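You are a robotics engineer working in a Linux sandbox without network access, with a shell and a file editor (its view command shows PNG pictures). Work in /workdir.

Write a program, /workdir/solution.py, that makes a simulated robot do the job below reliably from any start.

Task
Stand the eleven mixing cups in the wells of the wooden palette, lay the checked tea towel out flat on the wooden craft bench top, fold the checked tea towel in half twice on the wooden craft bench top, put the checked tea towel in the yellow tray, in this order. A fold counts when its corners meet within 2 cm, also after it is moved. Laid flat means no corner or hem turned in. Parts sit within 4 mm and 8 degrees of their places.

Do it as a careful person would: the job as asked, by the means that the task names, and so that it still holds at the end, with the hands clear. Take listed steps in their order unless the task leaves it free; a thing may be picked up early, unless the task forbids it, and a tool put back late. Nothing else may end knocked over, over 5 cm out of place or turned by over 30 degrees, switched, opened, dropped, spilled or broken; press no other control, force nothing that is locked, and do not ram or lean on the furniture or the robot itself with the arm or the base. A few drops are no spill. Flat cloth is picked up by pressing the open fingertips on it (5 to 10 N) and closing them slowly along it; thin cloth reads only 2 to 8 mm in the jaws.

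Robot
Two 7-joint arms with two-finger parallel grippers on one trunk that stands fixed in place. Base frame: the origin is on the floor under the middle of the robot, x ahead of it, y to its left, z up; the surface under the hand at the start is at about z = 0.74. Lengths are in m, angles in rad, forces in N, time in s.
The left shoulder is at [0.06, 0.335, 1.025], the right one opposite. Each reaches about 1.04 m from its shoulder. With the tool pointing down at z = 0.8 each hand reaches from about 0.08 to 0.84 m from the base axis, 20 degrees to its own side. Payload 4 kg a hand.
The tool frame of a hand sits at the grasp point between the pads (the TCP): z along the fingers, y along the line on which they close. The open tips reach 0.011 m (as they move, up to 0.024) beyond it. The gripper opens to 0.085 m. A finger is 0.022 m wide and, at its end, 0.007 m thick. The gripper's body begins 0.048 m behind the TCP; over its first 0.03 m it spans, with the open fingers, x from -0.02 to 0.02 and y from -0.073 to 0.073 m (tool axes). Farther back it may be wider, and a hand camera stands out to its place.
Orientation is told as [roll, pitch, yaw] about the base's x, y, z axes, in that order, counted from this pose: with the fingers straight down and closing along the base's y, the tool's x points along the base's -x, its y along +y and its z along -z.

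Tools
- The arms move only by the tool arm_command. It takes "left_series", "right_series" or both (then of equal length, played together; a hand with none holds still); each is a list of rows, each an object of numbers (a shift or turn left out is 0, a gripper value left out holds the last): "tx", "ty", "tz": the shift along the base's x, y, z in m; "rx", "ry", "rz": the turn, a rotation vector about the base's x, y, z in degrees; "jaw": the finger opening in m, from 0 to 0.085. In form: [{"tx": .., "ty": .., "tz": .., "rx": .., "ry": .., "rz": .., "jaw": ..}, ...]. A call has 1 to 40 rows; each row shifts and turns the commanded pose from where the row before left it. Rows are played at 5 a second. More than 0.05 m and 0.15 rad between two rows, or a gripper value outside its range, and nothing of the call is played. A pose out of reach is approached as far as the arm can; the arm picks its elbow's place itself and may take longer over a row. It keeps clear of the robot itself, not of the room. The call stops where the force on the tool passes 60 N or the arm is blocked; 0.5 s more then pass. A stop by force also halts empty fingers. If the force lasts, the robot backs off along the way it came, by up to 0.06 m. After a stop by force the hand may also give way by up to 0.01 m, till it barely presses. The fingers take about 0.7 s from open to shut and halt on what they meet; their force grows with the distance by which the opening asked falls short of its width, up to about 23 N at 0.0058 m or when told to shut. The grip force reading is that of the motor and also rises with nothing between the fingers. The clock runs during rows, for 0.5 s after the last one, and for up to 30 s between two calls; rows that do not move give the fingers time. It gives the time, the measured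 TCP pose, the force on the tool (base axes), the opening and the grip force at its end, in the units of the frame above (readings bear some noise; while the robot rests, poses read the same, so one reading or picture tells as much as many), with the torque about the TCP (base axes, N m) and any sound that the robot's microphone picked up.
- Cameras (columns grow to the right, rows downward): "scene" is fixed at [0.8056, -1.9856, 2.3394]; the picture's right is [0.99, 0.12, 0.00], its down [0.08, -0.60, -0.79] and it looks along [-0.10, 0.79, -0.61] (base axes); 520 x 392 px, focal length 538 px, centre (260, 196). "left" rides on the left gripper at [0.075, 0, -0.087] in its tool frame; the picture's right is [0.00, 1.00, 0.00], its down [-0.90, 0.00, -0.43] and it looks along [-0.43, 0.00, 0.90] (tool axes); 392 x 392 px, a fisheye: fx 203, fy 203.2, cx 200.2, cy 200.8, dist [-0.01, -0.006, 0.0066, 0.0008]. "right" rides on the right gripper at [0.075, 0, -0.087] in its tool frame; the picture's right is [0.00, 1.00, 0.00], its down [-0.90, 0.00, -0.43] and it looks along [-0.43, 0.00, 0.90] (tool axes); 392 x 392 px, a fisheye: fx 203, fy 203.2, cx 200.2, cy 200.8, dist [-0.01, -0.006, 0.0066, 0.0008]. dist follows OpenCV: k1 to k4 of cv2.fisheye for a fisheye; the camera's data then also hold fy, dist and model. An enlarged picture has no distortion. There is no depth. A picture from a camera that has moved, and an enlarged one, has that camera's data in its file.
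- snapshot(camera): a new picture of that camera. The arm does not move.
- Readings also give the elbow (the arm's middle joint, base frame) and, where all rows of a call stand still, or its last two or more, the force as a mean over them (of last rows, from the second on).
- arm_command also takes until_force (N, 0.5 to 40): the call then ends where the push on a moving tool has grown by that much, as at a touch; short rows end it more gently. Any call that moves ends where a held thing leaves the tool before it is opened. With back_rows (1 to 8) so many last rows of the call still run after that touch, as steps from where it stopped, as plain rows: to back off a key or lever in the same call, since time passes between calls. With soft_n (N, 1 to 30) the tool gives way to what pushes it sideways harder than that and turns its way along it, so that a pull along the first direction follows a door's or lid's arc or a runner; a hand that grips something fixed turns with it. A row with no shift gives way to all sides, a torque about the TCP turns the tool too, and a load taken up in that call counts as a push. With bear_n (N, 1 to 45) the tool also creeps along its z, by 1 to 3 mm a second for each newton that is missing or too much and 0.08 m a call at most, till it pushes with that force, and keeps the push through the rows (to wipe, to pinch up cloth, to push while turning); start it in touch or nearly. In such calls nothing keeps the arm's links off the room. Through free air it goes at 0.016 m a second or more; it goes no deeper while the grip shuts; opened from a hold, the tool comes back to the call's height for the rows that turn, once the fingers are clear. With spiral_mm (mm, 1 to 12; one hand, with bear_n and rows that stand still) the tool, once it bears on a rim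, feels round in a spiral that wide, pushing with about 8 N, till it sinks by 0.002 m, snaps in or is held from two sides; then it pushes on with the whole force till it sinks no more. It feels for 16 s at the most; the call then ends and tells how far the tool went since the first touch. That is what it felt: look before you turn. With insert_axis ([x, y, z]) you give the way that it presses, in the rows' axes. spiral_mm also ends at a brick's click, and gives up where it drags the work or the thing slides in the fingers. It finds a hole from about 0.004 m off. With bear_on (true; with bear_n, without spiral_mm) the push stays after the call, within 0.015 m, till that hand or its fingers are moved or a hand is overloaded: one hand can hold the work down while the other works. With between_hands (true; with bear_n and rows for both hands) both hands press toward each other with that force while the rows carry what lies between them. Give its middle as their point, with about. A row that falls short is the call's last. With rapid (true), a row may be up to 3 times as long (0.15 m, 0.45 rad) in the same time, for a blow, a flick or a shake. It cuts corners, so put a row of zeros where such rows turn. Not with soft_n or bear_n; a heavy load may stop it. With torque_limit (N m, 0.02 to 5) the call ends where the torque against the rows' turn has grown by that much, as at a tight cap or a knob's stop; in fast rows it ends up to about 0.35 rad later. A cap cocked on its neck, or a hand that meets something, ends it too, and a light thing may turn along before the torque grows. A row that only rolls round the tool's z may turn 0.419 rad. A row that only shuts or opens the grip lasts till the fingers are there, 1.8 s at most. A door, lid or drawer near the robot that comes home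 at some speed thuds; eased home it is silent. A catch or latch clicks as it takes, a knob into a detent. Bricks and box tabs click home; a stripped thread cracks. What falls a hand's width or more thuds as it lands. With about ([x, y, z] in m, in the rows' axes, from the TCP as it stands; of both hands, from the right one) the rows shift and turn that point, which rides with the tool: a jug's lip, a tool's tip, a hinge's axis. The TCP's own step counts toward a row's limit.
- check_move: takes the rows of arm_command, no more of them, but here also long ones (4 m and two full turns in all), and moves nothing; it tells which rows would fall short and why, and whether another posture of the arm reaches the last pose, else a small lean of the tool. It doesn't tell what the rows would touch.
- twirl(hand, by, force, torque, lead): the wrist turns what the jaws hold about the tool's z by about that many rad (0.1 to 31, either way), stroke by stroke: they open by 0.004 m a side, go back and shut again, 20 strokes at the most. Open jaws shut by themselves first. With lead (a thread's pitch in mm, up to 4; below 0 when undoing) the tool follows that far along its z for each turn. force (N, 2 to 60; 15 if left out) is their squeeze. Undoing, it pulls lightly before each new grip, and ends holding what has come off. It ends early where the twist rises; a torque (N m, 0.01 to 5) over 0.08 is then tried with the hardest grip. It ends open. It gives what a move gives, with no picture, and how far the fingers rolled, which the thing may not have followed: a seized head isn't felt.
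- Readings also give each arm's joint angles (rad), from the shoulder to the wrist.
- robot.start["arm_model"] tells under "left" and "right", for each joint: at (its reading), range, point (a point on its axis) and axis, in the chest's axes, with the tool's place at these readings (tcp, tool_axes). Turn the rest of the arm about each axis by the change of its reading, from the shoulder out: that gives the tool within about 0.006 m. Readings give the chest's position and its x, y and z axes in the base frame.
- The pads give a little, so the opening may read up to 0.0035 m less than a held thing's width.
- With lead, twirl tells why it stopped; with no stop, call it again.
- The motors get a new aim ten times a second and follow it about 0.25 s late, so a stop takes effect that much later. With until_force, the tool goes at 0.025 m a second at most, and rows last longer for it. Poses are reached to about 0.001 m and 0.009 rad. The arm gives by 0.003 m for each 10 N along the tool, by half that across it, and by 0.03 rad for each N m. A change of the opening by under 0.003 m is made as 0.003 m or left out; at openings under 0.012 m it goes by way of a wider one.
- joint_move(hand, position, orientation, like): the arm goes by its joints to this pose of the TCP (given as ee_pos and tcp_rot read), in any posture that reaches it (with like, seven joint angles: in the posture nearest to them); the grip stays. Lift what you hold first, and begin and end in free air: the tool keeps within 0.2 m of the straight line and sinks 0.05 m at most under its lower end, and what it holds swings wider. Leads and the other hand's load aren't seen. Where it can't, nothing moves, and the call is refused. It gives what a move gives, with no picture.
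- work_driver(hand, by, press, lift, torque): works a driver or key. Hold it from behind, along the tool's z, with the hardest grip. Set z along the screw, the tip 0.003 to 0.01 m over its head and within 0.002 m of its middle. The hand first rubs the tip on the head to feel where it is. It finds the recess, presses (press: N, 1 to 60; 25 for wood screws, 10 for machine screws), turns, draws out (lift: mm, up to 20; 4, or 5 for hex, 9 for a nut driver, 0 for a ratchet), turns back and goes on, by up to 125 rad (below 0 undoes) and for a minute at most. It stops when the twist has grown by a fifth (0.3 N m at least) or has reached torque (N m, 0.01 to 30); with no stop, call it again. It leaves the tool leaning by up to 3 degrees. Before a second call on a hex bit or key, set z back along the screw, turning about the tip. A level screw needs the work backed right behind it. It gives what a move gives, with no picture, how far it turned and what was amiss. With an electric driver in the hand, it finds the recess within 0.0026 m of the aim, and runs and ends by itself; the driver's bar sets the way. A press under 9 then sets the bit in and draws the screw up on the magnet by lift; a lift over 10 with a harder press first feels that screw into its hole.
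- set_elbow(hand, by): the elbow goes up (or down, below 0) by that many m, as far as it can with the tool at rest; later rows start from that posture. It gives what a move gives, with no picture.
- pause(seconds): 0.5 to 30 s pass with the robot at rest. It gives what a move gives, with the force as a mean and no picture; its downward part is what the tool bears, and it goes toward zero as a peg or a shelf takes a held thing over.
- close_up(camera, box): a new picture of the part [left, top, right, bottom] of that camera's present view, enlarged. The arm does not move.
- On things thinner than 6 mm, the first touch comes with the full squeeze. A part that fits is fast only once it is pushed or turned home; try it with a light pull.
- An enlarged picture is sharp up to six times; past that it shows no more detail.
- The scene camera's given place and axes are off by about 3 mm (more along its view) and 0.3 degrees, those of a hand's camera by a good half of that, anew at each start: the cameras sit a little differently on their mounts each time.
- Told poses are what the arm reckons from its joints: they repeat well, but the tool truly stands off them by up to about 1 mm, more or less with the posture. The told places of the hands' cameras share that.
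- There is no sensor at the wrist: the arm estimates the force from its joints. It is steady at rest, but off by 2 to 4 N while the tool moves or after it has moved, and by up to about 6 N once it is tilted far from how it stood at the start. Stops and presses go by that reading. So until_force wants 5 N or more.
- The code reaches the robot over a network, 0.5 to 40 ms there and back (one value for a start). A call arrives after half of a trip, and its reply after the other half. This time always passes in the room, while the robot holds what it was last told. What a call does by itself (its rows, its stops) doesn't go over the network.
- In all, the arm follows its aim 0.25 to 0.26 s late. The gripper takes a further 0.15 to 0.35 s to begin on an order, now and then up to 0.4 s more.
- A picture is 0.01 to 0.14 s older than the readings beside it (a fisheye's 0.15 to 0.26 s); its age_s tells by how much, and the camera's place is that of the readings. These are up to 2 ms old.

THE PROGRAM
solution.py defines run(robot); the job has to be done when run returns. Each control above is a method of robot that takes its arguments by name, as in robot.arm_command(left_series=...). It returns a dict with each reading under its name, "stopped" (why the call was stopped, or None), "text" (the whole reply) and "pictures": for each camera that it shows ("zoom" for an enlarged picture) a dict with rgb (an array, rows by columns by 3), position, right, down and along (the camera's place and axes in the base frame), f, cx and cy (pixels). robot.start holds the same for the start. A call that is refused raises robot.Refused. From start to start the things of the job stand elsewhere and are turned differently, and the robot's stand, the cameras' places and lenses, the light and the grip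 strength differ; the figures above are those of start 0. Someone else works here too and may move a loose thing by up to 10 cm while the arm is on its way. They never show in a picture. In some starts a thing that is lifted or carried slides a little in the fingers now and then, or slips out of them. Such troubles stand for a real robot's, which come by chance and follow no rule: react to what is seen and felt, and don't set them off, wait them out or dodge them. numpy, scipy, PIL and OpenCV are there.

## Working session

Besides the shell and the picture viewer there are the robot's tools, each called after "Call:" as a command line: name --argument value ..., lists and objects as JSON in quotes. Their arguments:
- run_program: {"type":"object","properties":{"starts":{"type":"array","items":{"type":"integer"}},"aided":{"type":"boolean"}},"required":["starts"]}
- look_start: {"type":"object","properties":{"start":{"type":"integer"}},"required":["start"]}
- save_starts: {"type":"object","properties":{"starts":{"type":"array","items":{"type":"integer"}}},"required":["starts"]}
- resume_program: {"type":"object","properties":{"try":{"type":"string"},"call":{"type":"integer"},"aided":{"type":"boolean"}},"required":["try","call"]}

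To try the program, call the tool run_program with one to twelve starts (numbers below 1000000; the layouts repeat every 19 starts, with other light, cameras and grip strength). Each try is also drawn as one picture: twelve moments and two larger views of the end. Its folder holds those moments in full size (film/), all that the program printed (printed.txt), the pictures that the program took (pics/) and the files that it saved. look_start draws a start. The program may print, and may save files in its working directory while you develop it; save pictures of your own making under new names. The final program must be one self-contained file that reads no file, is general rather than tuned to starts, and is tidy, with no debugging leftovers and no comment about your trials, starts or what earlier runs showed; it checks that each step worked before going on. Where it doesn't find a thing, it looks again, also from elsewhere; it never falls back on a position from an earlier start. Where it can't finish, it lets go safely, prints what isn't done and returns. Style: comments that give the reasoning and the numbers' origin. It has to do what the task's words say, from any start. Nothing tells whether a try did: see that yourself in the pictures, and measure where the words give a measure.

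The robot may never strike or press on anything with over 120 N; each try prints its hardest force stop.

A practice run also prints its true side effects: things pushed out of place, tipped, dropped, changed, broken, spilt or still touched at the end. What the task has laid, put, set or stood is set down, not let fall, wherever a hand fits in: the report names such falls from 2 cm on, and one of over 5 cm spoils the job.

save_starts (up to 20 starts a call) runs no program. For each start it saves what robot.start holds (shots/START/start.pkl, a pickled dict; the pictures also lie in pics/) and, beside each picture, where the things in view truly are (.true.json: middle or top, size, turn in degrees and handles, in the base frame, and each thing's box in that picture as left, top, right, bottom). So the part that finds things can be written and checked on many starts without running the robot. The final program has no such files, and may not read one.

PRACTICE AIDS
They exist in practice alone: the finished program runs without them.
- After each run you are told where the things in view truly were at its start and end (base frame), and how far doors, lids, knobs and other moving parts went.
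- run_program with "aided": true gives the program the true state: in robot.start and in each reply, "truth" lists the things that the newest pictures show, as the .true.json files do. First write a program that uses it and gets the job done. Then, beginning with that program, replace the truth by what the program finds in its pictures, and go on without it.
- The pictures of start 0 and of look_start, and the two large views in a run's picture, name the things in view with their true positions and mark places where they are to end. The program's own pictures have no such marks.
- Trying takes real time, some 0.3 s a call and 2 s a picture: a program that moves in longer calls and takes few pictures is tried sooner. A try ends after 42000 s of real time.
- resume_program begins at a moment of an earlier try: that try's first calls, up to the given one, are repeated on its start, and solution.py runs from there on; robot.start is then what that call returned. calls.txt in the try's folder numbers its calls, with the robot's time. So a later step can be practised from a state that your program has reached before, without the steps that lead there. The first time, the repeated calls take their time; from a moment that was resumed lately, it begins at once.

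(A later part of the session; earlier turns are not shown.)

```bash
cd /workdir && wc -l src/* && cat dev/hooks.py && cat dev/build.py
```

```text
    76 src/p0_head.py
   243 src/p1_arms.py
   158 src/p2_views.py
   139 src/p3_bench.py
   188 src/p4_cups_seen.py
   262 src/p5_cups_job.py
   270 src/p6_towel_seen.py
   420 src/p7_towel_hands.py
   304 src/p8_towel_job.py
   136 src/p9_run.py
  2196 total
# ---- dev hooks ----
import time as _time, pickle as _pickle
_T0=_time.time(); _LOG=open('log.txt','a',buffering=1); DEV=dict(t=0,calls=0,truth=[],n=0)
np.set_printoptions(precision=4,suppress=True,linewidth=200,legacy='1.25')
def log(*a):
    print(f"[{DEV['calls']} {DEV['t']:.0f}s {_time.time()-_T0:.0f}r]",*[round(x,4) if isinstance(x,float) else x for x in a],file=_LOG)
def dev_call(c,args,r):
    DEV['calls']+=1; DEV['t']=r.get('t',DEV['t'])
    if r.get('truth'): DEV['truth']=r['truth']
    x=[f'{k}: {v}' for k,v in r.items() if 'out of reach' in k or 'fall short' in k or 'sound' in k or 'hear' in k]
    if r.get('left_elbow',[0,0])[1]>max(DEV.get('el',0)+0.02,0.40): DEV['el']=r['left_elbow'][1]; log('  ELBOW y',DEV['el'])
    if r['stopped'] or x and c!='set_elbow': log('  !!',c,(r['stopped'] or '')[:110],*[s[:200] for s in x])
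def true_thing(name):
    return next((t for t in DEV['truth'] if name in t['name']),None)
def log_towel(tag=''):
    t=true_thing('tea towel')
    if t: log('  TRUE',tag,t['own_corners'],t['lies_open'],t['top_z'])
def dump(tag,**data):
    DEV['n']+=1; _pickle.dump(dict(data,truth=DEV['truth']),open(f"d{DEV['n']:03d}_{tag}.pkl",'wb'))
def show(tag,view,lines=(),texts=()):
    DEV['n']+=1; im=view.rgb[...,::-1].copy()
    px=lambda p: np.round((np.asarray(p)[...,:2]-view.low)[...,::-1]/view.cell).astype(np.int32)
    for pts,col in lines: cv2.polylines(im,[px(pts)],False,col,1,cv2.LINE_AA)
    for p,s in texts:
        for col,th in(((0,0,0),3),((255,255,255),1)): cv2.putText(im,s,tuple(int(v) for v in np.minimum(px(p)+4,[im.shape[1]-8*len(s),im.shape[0]-3])),0,0.45,col,th)
    cv2.imwrite(f"v{DEV['n']:03d}_{tag}_{DEV['calls']}.jpg",im)
def scene_shot(arms,p,r=0.3):
    if 'sc' not in DEV: DEV['sc']=arms.robot.start['pictures'].get('scene') or arms.call('snapshot',camera='scene')['pictures']['scene']
    c=DEV['sc']; u,v=project(c,p); w=c['f']*r/camera_coordinates(c,p)[2]
    rep=arms.call('close_up',camera='scene',box=[float(x) for x in(max(0,u-w*1.3),max(0,v-w),min(520,u+w*1.3),min(392,v+w))])
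    DEV['n']+=1; cv2.imwrite(f"v{DEV['n']:03d}_scene_{DEV['calls']}.jpg",rep['pictures']['zoom']['rgb'][...,::-1])
def hand_shot(arms,h,tag,box=(110,130,290,310)):
    rep=arms.call('close_up',camera=h,box=np.clip(box,0,392).tolist())
    DEV['n']+=1; cv2.imwrite(f"v{DEV['n']:03d}_{tag}_{DEV['calls']}.jpg",rep['pictures']['zoom']['rgb'][...,::-1])
def dev_towel(view,pictures,lane,tag='towel'):
    dump(tag,pictures=pictures,low=view.low,high=view.xy[-1,-1],edge_x=lane.edge_x); DEV['n']-=1
    C=view.corners; t=true_thing('tea towel')
    L=[([k.point+0.02*k.hems[0],k.point,k.point+0.02*k.hems[1]],(0,160,0) if k.real else (0,255,255)) for k in C]
    L+=[([e.point+0.006*e.hems[1] for e in h.ends],(255,128,0)) for h in view.hems]
    if t: L+=[([np.array(q[:2])+0.004*direction(a) for a in range(0,361,45)],(255,0,0)) for q in t['own_corners']]
    show(tag,view,L,[(k.point,f'{k.stripes.count(1)}:{k.misfit:.2f}') for k in C if k.misfit<0.45])
    log('look',[(k.point.round(3).tolist(),k.stripes.count(1),round(k.misfit,2)) for k in C if k.misfit<0.45],'hems',list({(id(h.ends[0])):round(h.length/CHECK,1) for h in view.hems[::-1]}.values())); log_towel()
import os as _os
START=int(__import__('re').findall(r'start(\d+)',_os.getcwd())[0]) if 'start' in _os.getcwd() else -1
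RNG=np.random.default_rng(abs(START))
class OutOfTime(Exception): pass
def dev_budget():
    if _time.time()-_T0>DEV.get('budget',1e9): raise OutOfTime()
def true_cups(): return [t for t in DEV['truth'] if 'mixing' in t['name']]
def dev_true_cup(cup):
    T=sorted(true_cups(),key=lambda t:np.linalg.norm(t['centre']-cup.centre))
    if T: log('  ERR',((cup.centre-T[0]['centre'])*1000).round(1),round(cup.tilt),T[0]['tilt'])
def dev_gap(view,body,box):
    t=true_thing('tea towel'); g=None
    if t:
        C=np.array(t['own_corners']); D=np.linalg.norm(C[:,None]-C,axis=-1)*1000; g=np.sort(D[np.triu_indices(4,1)]).round()[[0,1] if view.share>0.4 else [0,2,5]]
    log('RESULT',g,'share',round(view.share,3),'body',(body*1000).round(),'box',(box*1000).round())
def dev_cups_result(eyes,cups):
    if not DEV['truth']: return log('CUPS done')
    eyes.snapshot('right'); tp=true_thing('palette')
    W=well_centres(Rectangle(np.array(tp['centre'][:2]),tp['yaw'],PALETTE_SIZE) if tp else cups.palette); T=true_cups()
    log('CUPS',len(T),bool(tp),max(np.linalg.norm(t['centre'][:2]-W,axis=1).min() for t in T),sorted({t['centre'][2] for t in T}),max(t['tilt'] for t in T))
def both_shots(arms,tag):
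    for h in HANDS: hand_shot(arms,h,tag,(100,120,300,320))
    log_towel(tag)
OPT=dict(reach=[0.036],inset2=[0.048],step=[0.0015],w2=[0.064,0.07],tilt3=[35],depth3=[0.03,0.04],lay=[0,2],tipw=[0.04,0.055],tilt1=[20],tilt2=[25])
def dev_choice(k):
    o=OPT[k]; v=o[RNG.integers(len(o))]
    if len(o)>1: log('  VARIANT',k,v)
    return v
import sys,glob
parts=[open(f).read().strip('\n') for f in sorted(glob.glob('/workdir/src/p*.py'))]
s='\n\n\n'.join(parts)+'\n'
if sys.argv[1:]==['final']:
    s=''.join(l for l in s.splitlines(True) if not l.rstrip().endswith('# DEV'))
else:
    open('/workdir/dev/sol.py','w').write(s+open('/workdir/dev/hooks.py').read().replace("open('log.txt','a',buffering=1)","__import__('sys').stdout"))
    s+=open('/workdir/dev/hooks.py').read()+''.join(open(f).read() for f in sys.argv[1:])
compile(s,'solution.py','exec')
open('/workdir/solution.py','w').write(s)
```

```bash
cd /workdir && cat src/p7*
```

```text
# ----------------------------------------------------------------------------------------
# Handling the towel
# ----------------------------------------------------------------------------------------

PINCH_FORCE = 9       # the upper end of the 5 to 10 N that flat cloth wants
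PLEAT_OPENING = 0.04  # a narrower pinch raises too little cloth, a wider one bunches it
CORNER_INSET = 0.035  # a corner pinched within 2.5 cm of its point may stay creased for good
LEAST_SPAN = 0.21     # at 0.185 m the two cameras touch
LEAST_CLEARANCE = 0.015
HEM_FLAP = 0.052      # from the hem to the inner finger; the outer one is just on the cloth


@dataclass
class Lane:
    """The free strip of bench between the board and the tray."""
    edge_x: float
    right_y: float
    tray: Rectangle

    @property
    def left_y(self):
        return self.tray.corners[:, 1].min()

    @property
    def middle(self):
        return np.array([self.place(TOWEL_LENGTH)[0], (self.right_y + self.left_y) / 2])

    def place(self, depth):
        """Where the flat towel's centre belongs if it measures `depth` along x: clear of the
        bench's edge and the robot, within reach of upright hands, and next to the board."""
        spare = (TOWEL_LENGTH - depth) / 4
        return np.array([max(self.edge_x + 0.025, 0.36) + spare + depth / 2,
                         self.right_y + 0.04 + TOWEL_LENGTH / 2])

    def has_room(self, point):
        """Whether a finger can come down here, on the bench or in the tray."""
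        in_lane = self.right_y + 0.01 < point[1] < self.left_y + 0.1 and point[0] > self.edge_x + 0.008
        from_tray = self.tray.outside(point)
        return from_tray < -0.018 or (in_lane and from_tray > 0.015)


@dataclass
class Grip:
    """Where a hand pinches up a pleat."""
    hand: str
    point: np.ndarray
    along: np.ndarray   # the pleat's direction; the cloth hangs straight if it faces the other hand
    inward: np.ndarray  # from the hem into the cloth; zero where there is no hem to go by
    opening: float
    flap: float = 0.0   # the cloth between the hem and the inner finger
    heading: float = None  # if the hand is to keep it; else it turns to face the other hand
    lean: int = 0       # towards the heading, as far as the reach allows
    top: float = 0.0    # how high the cloth may be piled there
    step: float = 0.0   # how much higher the inner finger stands than the outer one
    travel: tuple = (0.0, 0.0)  # how far it is to slide, for which it needs reach too

    @classmethod
    def on_hem(cls, hand, hem_point, along, cloth_point, opening, flap):
        """One finger behind the other as seen from the hem."""
        inward = np.sign(cross(along, cloth_point - hem_point)) * direction(bearing(along) + 90)
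        return cls(hand, hem_point + (flap - opening / 2) * inward, along, inward, opening, flap)

    @classmethod
    def on_tip(cls, hand, tip, inward, depth=0.055, opening=0.055):
        """Crosswise, this far in from a tip. Wide open, it takes hold of any number of layers."""
        return cls(hand, tip.point + depth * inward, inward, np.zeros(2), opening, top=0.1 * depth)

    @classmethod
    def on_corner(cls, hand, corner, inset):
        if not corner.real:
            return cls.on_tip(hand, corner, corner.inward, 0.05)
        along, across = corner.hems
        return cls.on_hem(hand, corner.point + inset * along, along, corner.point + across,
                          PLEAT_OPENING, HEM_FLAP)

    def fingers(self):
        """Where the two open tips come down."""
        out = (self.opening + FINGER_THICKNESS) / 2 * direction(bearing(self.along) + 90)
        return self.point + [out, -out]

    def headings(self):
        """The heading for pinching, and the one that turns the pleat to the other hand. The
        camera goes on the inner side unless the wrist's range of 175 degrees forbids it."""
        if self.heading is not None:
            return self.heading, self.heading
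        for flip in (0, 180):
            facing = (flip - 90) * SIDE[self.hand]
            heading = wrap(bearing(self.along) + flip, facing)
            if abs(heading - azimuth(self.hand, self.point)) < 155:
                break
        return heading, facing

    def pose(self, height):
        """With the open tips this high over the bench. Both tips must press alike, so the hand
        may lean only about the line on which they close."""
        heading = self.headings()[0]
        roll = Rotation.from_rotvec(np.arctan2(self.step, self.opening) * np.cross(at_height(self.inward, 0), UP))
        for lean in sorted(range(-30, 35, 5), key=lambda lean: abs(lean - self.lean)):
            z = BENCH_Z + height + self.step / 2 + FINGER_WIDTH / 2 * abs(direction(lean)[1])
            axes = roll.as_matrix() @ tool_axes(tool_pose(np.zeros(3), heading, lean))
            pose = pose_of(at_height(self.point, z) - tip_length(self.opening) * axes[:, 2], axes, heading)
            if in_reach(self.hand, pose) and in_reach(self.hand, shifted(pose, *self.travel)):
                return pose
        raise Trouble(f"the {self.hand} hand cannot pinch at {np.round(self.point, 2)}")


class Ridge:
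    """A pleat right across the towel, which both hands move as one piece and lay along a way."""

    def __init__(self, grips, way):
        self.grips, self.way = grips, way
        self.middle = (grips[0].point + grips[1].point) / 2
        # It turns square to the way; in doubt so that the left hand comes to the left.
        angle = wrap(bearing(grips[0].point - grips[1].point), 90)
        self.turn = wrap(bearing(way) + 90, 90 + 0.7 * (angle - 90), 180) - angle

    def pose(self, grip, middle, height, tilt=0.0, turned=1.0):
        """At a station: the middle between the fingertips, their height, how far the crest is
        tilted forwards, and how much of the turn is made."""
        turn = Rotation.from_euler("z", turned * self.turn, degrees=True)
        roll = Rotation.from_rotvec(tilt * np.cross(UP, at_height(self.way, 0)), degrees=True)
        axes = (roll * turn).as_matrix() @ tool_axes(tool_pose(np.zeros(3), grip.heading, grip.lean))
        corner = FINGER_WIDTH / 2 * abs(axes[2, 0])
        tip = at_height(middle, BENCH_Z + height + corner) + turn.apply(at_height(grip.point - self.middle, 0))
        return pose_of(tip - axes @ SHUT_TIP, axes, grip.heading + turned * self.turn)

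    def paths(self, stations):
        return {grip.hand: [self.pose(grip, *station) for station in stations] for grip in self.grips}

    def can_follow(self, stations):
        """The last joint ends at 175 degrees, and it must spin where the wrist is nearly straight."""
        for station in stations:
            poses = {grip.hand: self.pose(grip, *station) for grip in self.grips}
            bends, twists = np.transpose([wrist_angles(hand, pose) for hand, pose in poses.items()])
            if bends.min() < 10 or np.abs(twists).max() > 155 or clearance(poses) < LEAST_CLEARANCE \
                    or not all(in_reach(hand, pose) for hand, pose in poses.items()):
                return False
        return True


class ClothHands:
    """What the hands can do with the towel."""

    def __init__(self, eyes, lane):
        self.eyes, self.arms, self.lane = eyes, eyes.arms, lane
        self.held = {}
        self.track = lane.middle[1]  # the y between the hands while they hold the towel spread
        self.drawn = None  # the way in which it was drawn out, if one hand put it down last

    def rest(self, hand):
        self.arms.move({hand: resting_pose(hand, -90 * SIDE[hand])}, rapid=True)

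    def look(self, spot=None, height=0.43, z=CLOTH_Z):
        """A sharp top view of the whole towel, which is searched for if it is not at the spot.
        The right camera is the calibrated one, but only the left one gets over the tray."""
        lane = self.lane
        search = [lane.middle, lane.tray.centre, lane.middle - [0, 0.3], lane.middle + [0.2, 0]]
        spot = search.pop(0) if spot is None else spot
        for centred in (False, True):
            view = None
            while view is None:
                hand = "left" if spot[1] > lane.left_y - 0.05 else "right"
                hand = OTHER[hand] if hand in self.held else hand
                poses = {hand: viewing_pose(hand, spot, height, -90 * SIDE[hand])}
                if not self.held:
                    poses[OTHER[hand]] = resting_pose(OTHER[hand], 90 * SIDE[hand])
                self.arms.move(poses, jaw=JAW_MAX, rapid=True)
                pictures = [self.eyes.snapshot(hand)]
                try:
                    view = TowelView(pictures, (lane.edge_x - 0.02, spot[1] - 0.4),
                                     (1.0, spot[1] + 0.4), lane.edge_x)
                except OutOfSight:
                    if self.held or not search:
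                        raise
                    spot = search.pop(0)
            low, high = view.edge.min(axis=0) - 0.025, view.edge.max(axis=0) + 0.025
            if self.held or centred or not view.cut_off.any():
                break
            spot = (low + high + view.edge[view.cut_off].mean(axis=0)) / 3
        pictures += self.eyes.tiles(hand, low, high, z)
        view = TowelView(pictures, low, high, lane.edge_x, z)
        dev_towel(view, pictures, lane)  # DEV
        return view

    def can_pinch(self, grips, onward=None):
        """Whether the hands can take these grips, and go on along paths."""
        try:
            paths = {grip.hand: [grip.pose(0.09), grip.pose(0.0)] for grip in grips}
        except Trouble:
            return False
        poses = {hand: self.arms.aim[hand] for hand in self.held}
        poses.update({hand: path[-1] for hand, path in paths.items()})
        if len(poses) == 2 and clearance(poses) < LEAST_CLEARANCE:
            return False
        for hand, path in (onward or {}).items():
            paths[hand] += path
        fingers = np.vstack([grip.fingers() for grip in grips])
        return all(map(self.lane.has_room, fingers)) and self.arms.can_move(paths)

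    def approach(self, grips):
        self.arms.move({grip.hand: grip.pose(0.09) for grip in grips}, rapid=True,
                       jaw={grip.hand: grip.opening for grip in grips})
        self.arms.move({grip.hand: [grip.pose(grip.top + height) for height in (0.025, 0.012, 0.005)]
                        for grip in grips})

    def slide(self, grips, *shifts):
        """Press the open tips on the cloth and slide it: it clings to them better than to the
        bench. Each of the shifts holds one vector for each grip, counted from its start."""
        self.approach(grips)
        hands = [grip.hand for grip in grips]
        self.arms.set_jaws(hands, *[grips[0].opening] * 3, bear_n=6)
        self.arms.move({hand: [shifted(self.arms.aim[hand], *shift) for shift in path]
                        for hand, *path in zip(hands, *shifts)}, step=0.015, bear_n=6)
        log('slid', [self.arms.force(h) for h in hands])  # DEV
        self.arms.shift(hands, z=0.08)

    def press_tip(self, corner):
        """Stroke the shut fingers outwards over a corner whose tip stands up, and press it down."""
        hand = "left" if corner.point[1] > self.lane.middle[1] else "right"
        grip = Grip(hand, corner.point + 0.032 * corner.inward, direction(bearing(corner.inward) + 90),
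                    np.zeros(2), 0.0, travel=-0.024 * corner.inward)
        log('== press', corner.point)  # DEV
        self.rest(OTHER[hand])
        if self.can_pinch([grip]):
            self.approach([grip])
            self.arms.shift([hand], *grip.travel, step=0.006)
            self.arms.set_jaws([hand], 0, 0, 0, bear_n=6)
            log('pressed', self.arms.force(hand), self.tip(hand))  # DEV
            self.arms.shift([hand], z=0.08)

    def iron(self, grips):
        arms, hands = self.arms, [grip.hand for grip in grips]
        arms.move({grip.hand: grip.pose(0.06) for grip in grips}, jaw=0.0)
        arms.move({grip.hand: [grip.pose(0.025), grip.pose(0.011), shifted(grip.pose(0.009), *grip.travel)]
                   for grip in grips}, step=0.01)
        arms.shift(hands, z=0.03); arms.settle(); both_shots(arms, 'up'); arms.shift(hands, z=-0.03, step=0.01)  # DEV
        arms.set_jaws(hands, *[0] * 5, bear_n=8)
        arms.shift(hands, z=0.08)

    def gather(self, grips, gap):
        """Press the open tips on the cloth and shut them slowly to a gap. At a hem the hand moves
        inward as they shut, so that the inner finger stands still and pins the towel where it lies."""
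        arms = self.arms
        self.approach(grips)
        steps = round((max(grip.opening for grip in grips) - gap) / 0.005)
        pressing = 6 + round(max(grip.top for grip in grips) / 0.003)  # it creeps 3 mm a row
        series = {}
        for grip in grips:
            widths = np.linspace(grip.opening, gap, steps + 1)[1:]
            # A row without any shift would wait a second for the fingers.
            shift = at_height(grip.inward * (grip.opening - gap) / 2 / steps, -0.0001)
            closing = [dict(zip(ROW_KEYS, shift.tolist()), jaw=width) for width in widths.tolist()]
            series[f"{grip.hand}_series"] = [{"jaw": grip.opening}] * pressing + closing + [{"jaw": gap}] * 3
        stopped = arms.call("arm_command", **series, bear_n=PINCH_FORCE)["stopped"]
        for grip in grips:
            arms.resync(grip.hand)
        log('pinched', [(g.hand, g.point, arms.opening(g.hand), arms.force(g.hand), arms.aim[g.hand][2]) for g in grips])  # DEV
        if stopped:
            self.let_go(grip.hand for grip in grips)
            raise Slipped(stopped)

    def pinch(self, grips):
        """Take up a pleat with each grip."""
        arms = self.arms
        self.gather(grips, 0.0)
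        self.held.update({grip.hand: grip for grip in grips})
        if grips[0].step: both_shots(arms, 'shut')  # DEV
        self.check_hold(0.0013)
        arms.shift([grip.hand for grip in grips], z=0.02, step=0.011)
        log('  lifted', [arms.opening(g.hand) for g in grips])  # DEV
        self.check_hold(0.0013)
        self.drawn = np.zeros(2)

    def check_hold(self, least=0.0005):
        """A full pleat keeps the jaws 1.5 mm or more apart; empty, they read 0."""
        for hand in self.held:
            if self.arms.opening(hand) < least:
                raise Slipped(f"the {hand} hand holds no cloth")

    def let_go(self, hands):
        hands = list(hands)
        self.arms.set_jaws(hands, 0.055)
        for hand in hands:
            self.held.pop(hand, None)
        self.arms.shift(hands, z=0.08, step=0.025)

    def holding_pose(self, hand, xy, height):
        return reaching_pose(hand, at_height(xy, BENCH_Z + height), self.held[hand].headings()[1], SHUT_TIP)

    def side_by_side(self, span, *stations):
        """Paths of both hands, a span apart, through stations given as (x, height)."""
        return {hand: [self.holding_pose(hand, (x, self.track + SIDE[hand] * span / 2), height)
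                       for x, height in stations] for hand in HANDS}

    def plan_ridge(self, ends, opening, way, stations, left_flip, step=0.0):
        """How to hold a ridge at its two ends: with the hands as upright as they can be if they
        are to take it through the stations without touching each other. A hand's flip is 1 with
        its camera towards the other hand, else -1."""
        for leans in sorted(itertools.product(range(0, 40, 10), repeat=2), key=np.linalg.norm):
            for order, *flips in itertools.product((1, -1), [left_flip], (1, -1)):
                grips = []
                for hand, point, lean, flip in zip(HANDS, ends[::order], leans, flips):
                    along = flip * unit(np.mean(ends, axis=0) - point)
                    heading = wrap(bearing(along), azimuth(hand, point))
                    grips.append(Grip(hand, point, along, np.sign(step) * way, opening,
                                      heading=heading, lean=flip * lean, step=step))
                ridge = Ridge(grips, way)
                if ridge.can_follow([(ridge.middle, 0, 0, 0), *stations]) \
                        and self.can_pinch(grips, ridge.paths(stations)):
                    log('  ridge', [(g.hand, g.point, round(g.heading), g.lean) for g in grips])  # DEV
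                    return ridge
        raise Trouble("the two hands find no room on the towel")

    def clamp(self, ridge, stations):
        """Take a fold by its faces. The stations lead from above it down to the bench in front
        of it, on till it lies between the fingers, and on while they shut."""
        arms, opening = self.arms, ridge.grips[0].opening
        arms.move(ridge.paths(stations[:1]), jaw=opening, rapid=True)
        arms.move(ridge.paths(stations[1:-2]), step=0.008)
        hand_shot(arms, 'left', 'in', (110, 150, 290, 330)); log_towel('in')  # DEV
        for station, width in zip(stations[-2:], (0.6 * opening, 0.2 * opening)):
            arms.move(ridge.paths([station]), jaw=width)
        arms.set_jaws(HANDS, 0, 0)
        self.held = {grip.hand: grip for grip in ridge.grips}
        hand_shot(arms, 'left', 'shut', (110, 150, 290, 330)); log('clamped', [(arms.opening(h), arms.force(h)) for h in HANDS]); log_towel('shut')  # DEV
        self.check_hold(0.0013)

    def carry(self, ridge, stations):
        self.arms.move(ridge.paths(stations), step=0.02)
        log('  tips', [self.tip(h) for h in self.held], [self.arms.opening(h) for h in self.held]); log_towel('carried')  # DEV
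        self.check_hold()

    def leave(self, way, rise=0.025):
        """Open the jaws a little and draw the hands off along a way, so that what they held tips over that way."""
        self.arms.set_jaws(HANDS, 0.03)
        self.held = {}
        self.arms.move({hand: [shifted(self.arms.aim[hand], *ahead * way, up)
                               for ahead, up in ((0.04, rise), (0.06, 0.09))] for hand in HANDS}, step=0.015)

    def tip(self, hand):
        pose = self.arms.pose(hand)
        return pose[:3] + tool_axes(pose) @ SHUT_TIP

    def span(self):
        return np.linalg.norm(self.tip("left") - self.tip("right"))

    def diagonal(self, hand):
        """The far and the near end of a hand's longest way across the lane."""
        side, y = SIDE[hand], self.lane.middle[1]
        return np.array([[0.74, y - 0.13 * side], [max(self.lane.edge_x + 0.03, 0.33), y + 0.22 * side]])

    def trail(self, hand):
        """Let the towel hang from one hand, so that a corner is lowest, and draw it across the
        lane on a shallow slope: friction rolls that corner out flat. Returns the way drawn."""
        start, end = self.diagonal(hand)
        clear = TOWEL_DIAGONAL + 0.01
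        self.arms.move({hand: [self.holding_pose(hand, self.lane.middle, 0.3),
                               self.holding_pose(hand, start, clear)]})
        log_towel('hang')  # DEV
        self.arms.move({hand: [self.holding_pose(hand, start, clear - 0.06),
                               self.holding_pose(hand, (start + end) / 2, 0.28),
                               self.holding_pose(hand, end, 0.13)]}, step=0.035)
        self.check_hold()
        return start, end

    def put_down(self, hand):
        """Draw the towel out on the bench at its full length, and let go."""
        far, near = self.diagonal(hand)
        self.arms.move({hand: [self.holding_pose(hand, near, 0.34),
                               self.holding_pose(hand, far + 0.1 * (near - far), 0.03)]})
        self.let_go([hand])
        self.drawn = unit(far - near)

    def hang(self, way, span):
        """Lift the towel clear with both hands, at the place from which it will be laid. The
        hands swing into line about their middle, so that they keep their distance."""
        middle = self.lane.middle[0]
        top = (middle - 0.24 if way > 0 else middle + 0.27, TOWEL_LENGTH)
        paths = self.side_by_side(span, (middle, 0.25), top)
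        halfway = {hand: (self.arms.aim[hand] + paths[hand][0]) / 2 for hand in HANDS}
        apart = (halfway["left"] - halfway["right"])[:3]
        for hand in HANDS:
            paths[hand].insert(0, shifted(halfway[hand], *SIDE[hand] * (span * unit(apart) - apart) / 2))
        self.arms.move(paths)
        self.check_hold()

    def stretch(self, way):
        """Hang the towel and draw it taut; returns a span at which it is just slack again."""
        self.hang(way, max(self.span() - 0.015, LEAST_SPAN))
        more = (TOWEL_DIAGONAL - self.span()) / 2
        self.arms.move({hand: self.holding_pose(hand, self.tip(hand)[:2] + [0, SIDE[hand] * more], TOWEL_LENGTH)
                        for hand in HANDS}, step=0.005, until_force=6)
        log('  stretched', self.span(), self.arms.force('left'), self.arms.force('right')); log_towel()  # DEV
        self.check_hold()
        return max(self.span() - 0.012, LEAST_SPAN)

    def draw_over_edge(self, span, depth):
        """Let the lower hem hang 4 cm below the bench top and draw it up over the near edge,
        which catches and opens a tip that is tucked under too tightly to roll out."""
        edge, low = self.lane.edge_x, depth - HEM_FLAP - 0.045
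        out = (edge - 0.028, low + 0.07)
        drawing = self.side_by_side(span, out, (out[0], low), (edge + 0.035, low), (edge + 0.15, low + 0.01))
        if self.arms.can_move(drawing):
            log('== edge')  # DEV
            self.arms.move(self.side_by_side(span, out), step=0.02)
            self.check_hold()
            self.arms.move(drawing, step=0.01)

    def lay(self, way, span, depth, end):
        """Lay down the towel, which hangs `depth` low, while the hands move to x = `end`: away
        from the robot (way 1) or towards it (way -1)."""
        start, _, z = self.tip("left")
        if all(grip.flap for grip in self.held.values()):  # going back a little spreads the flap
            last = [(end + way * 0.02, 0.028), (end + way * 0.01, 0.012), (end - way * 0.008, 0.004)]
        else:  # a corner may dangle under a hand, and is not to be creased
            last = [(end - way * 0.03, 0.03), (end, 0.018)]
        self.arms.move(self.side_by_side(span, (start, min(depth - 0.02, z - BENCH_Z)), *last), step=0.03)
        log_towel('laid')  # DEV
        self.check_hold()
        self.let_go(HANDS)
```

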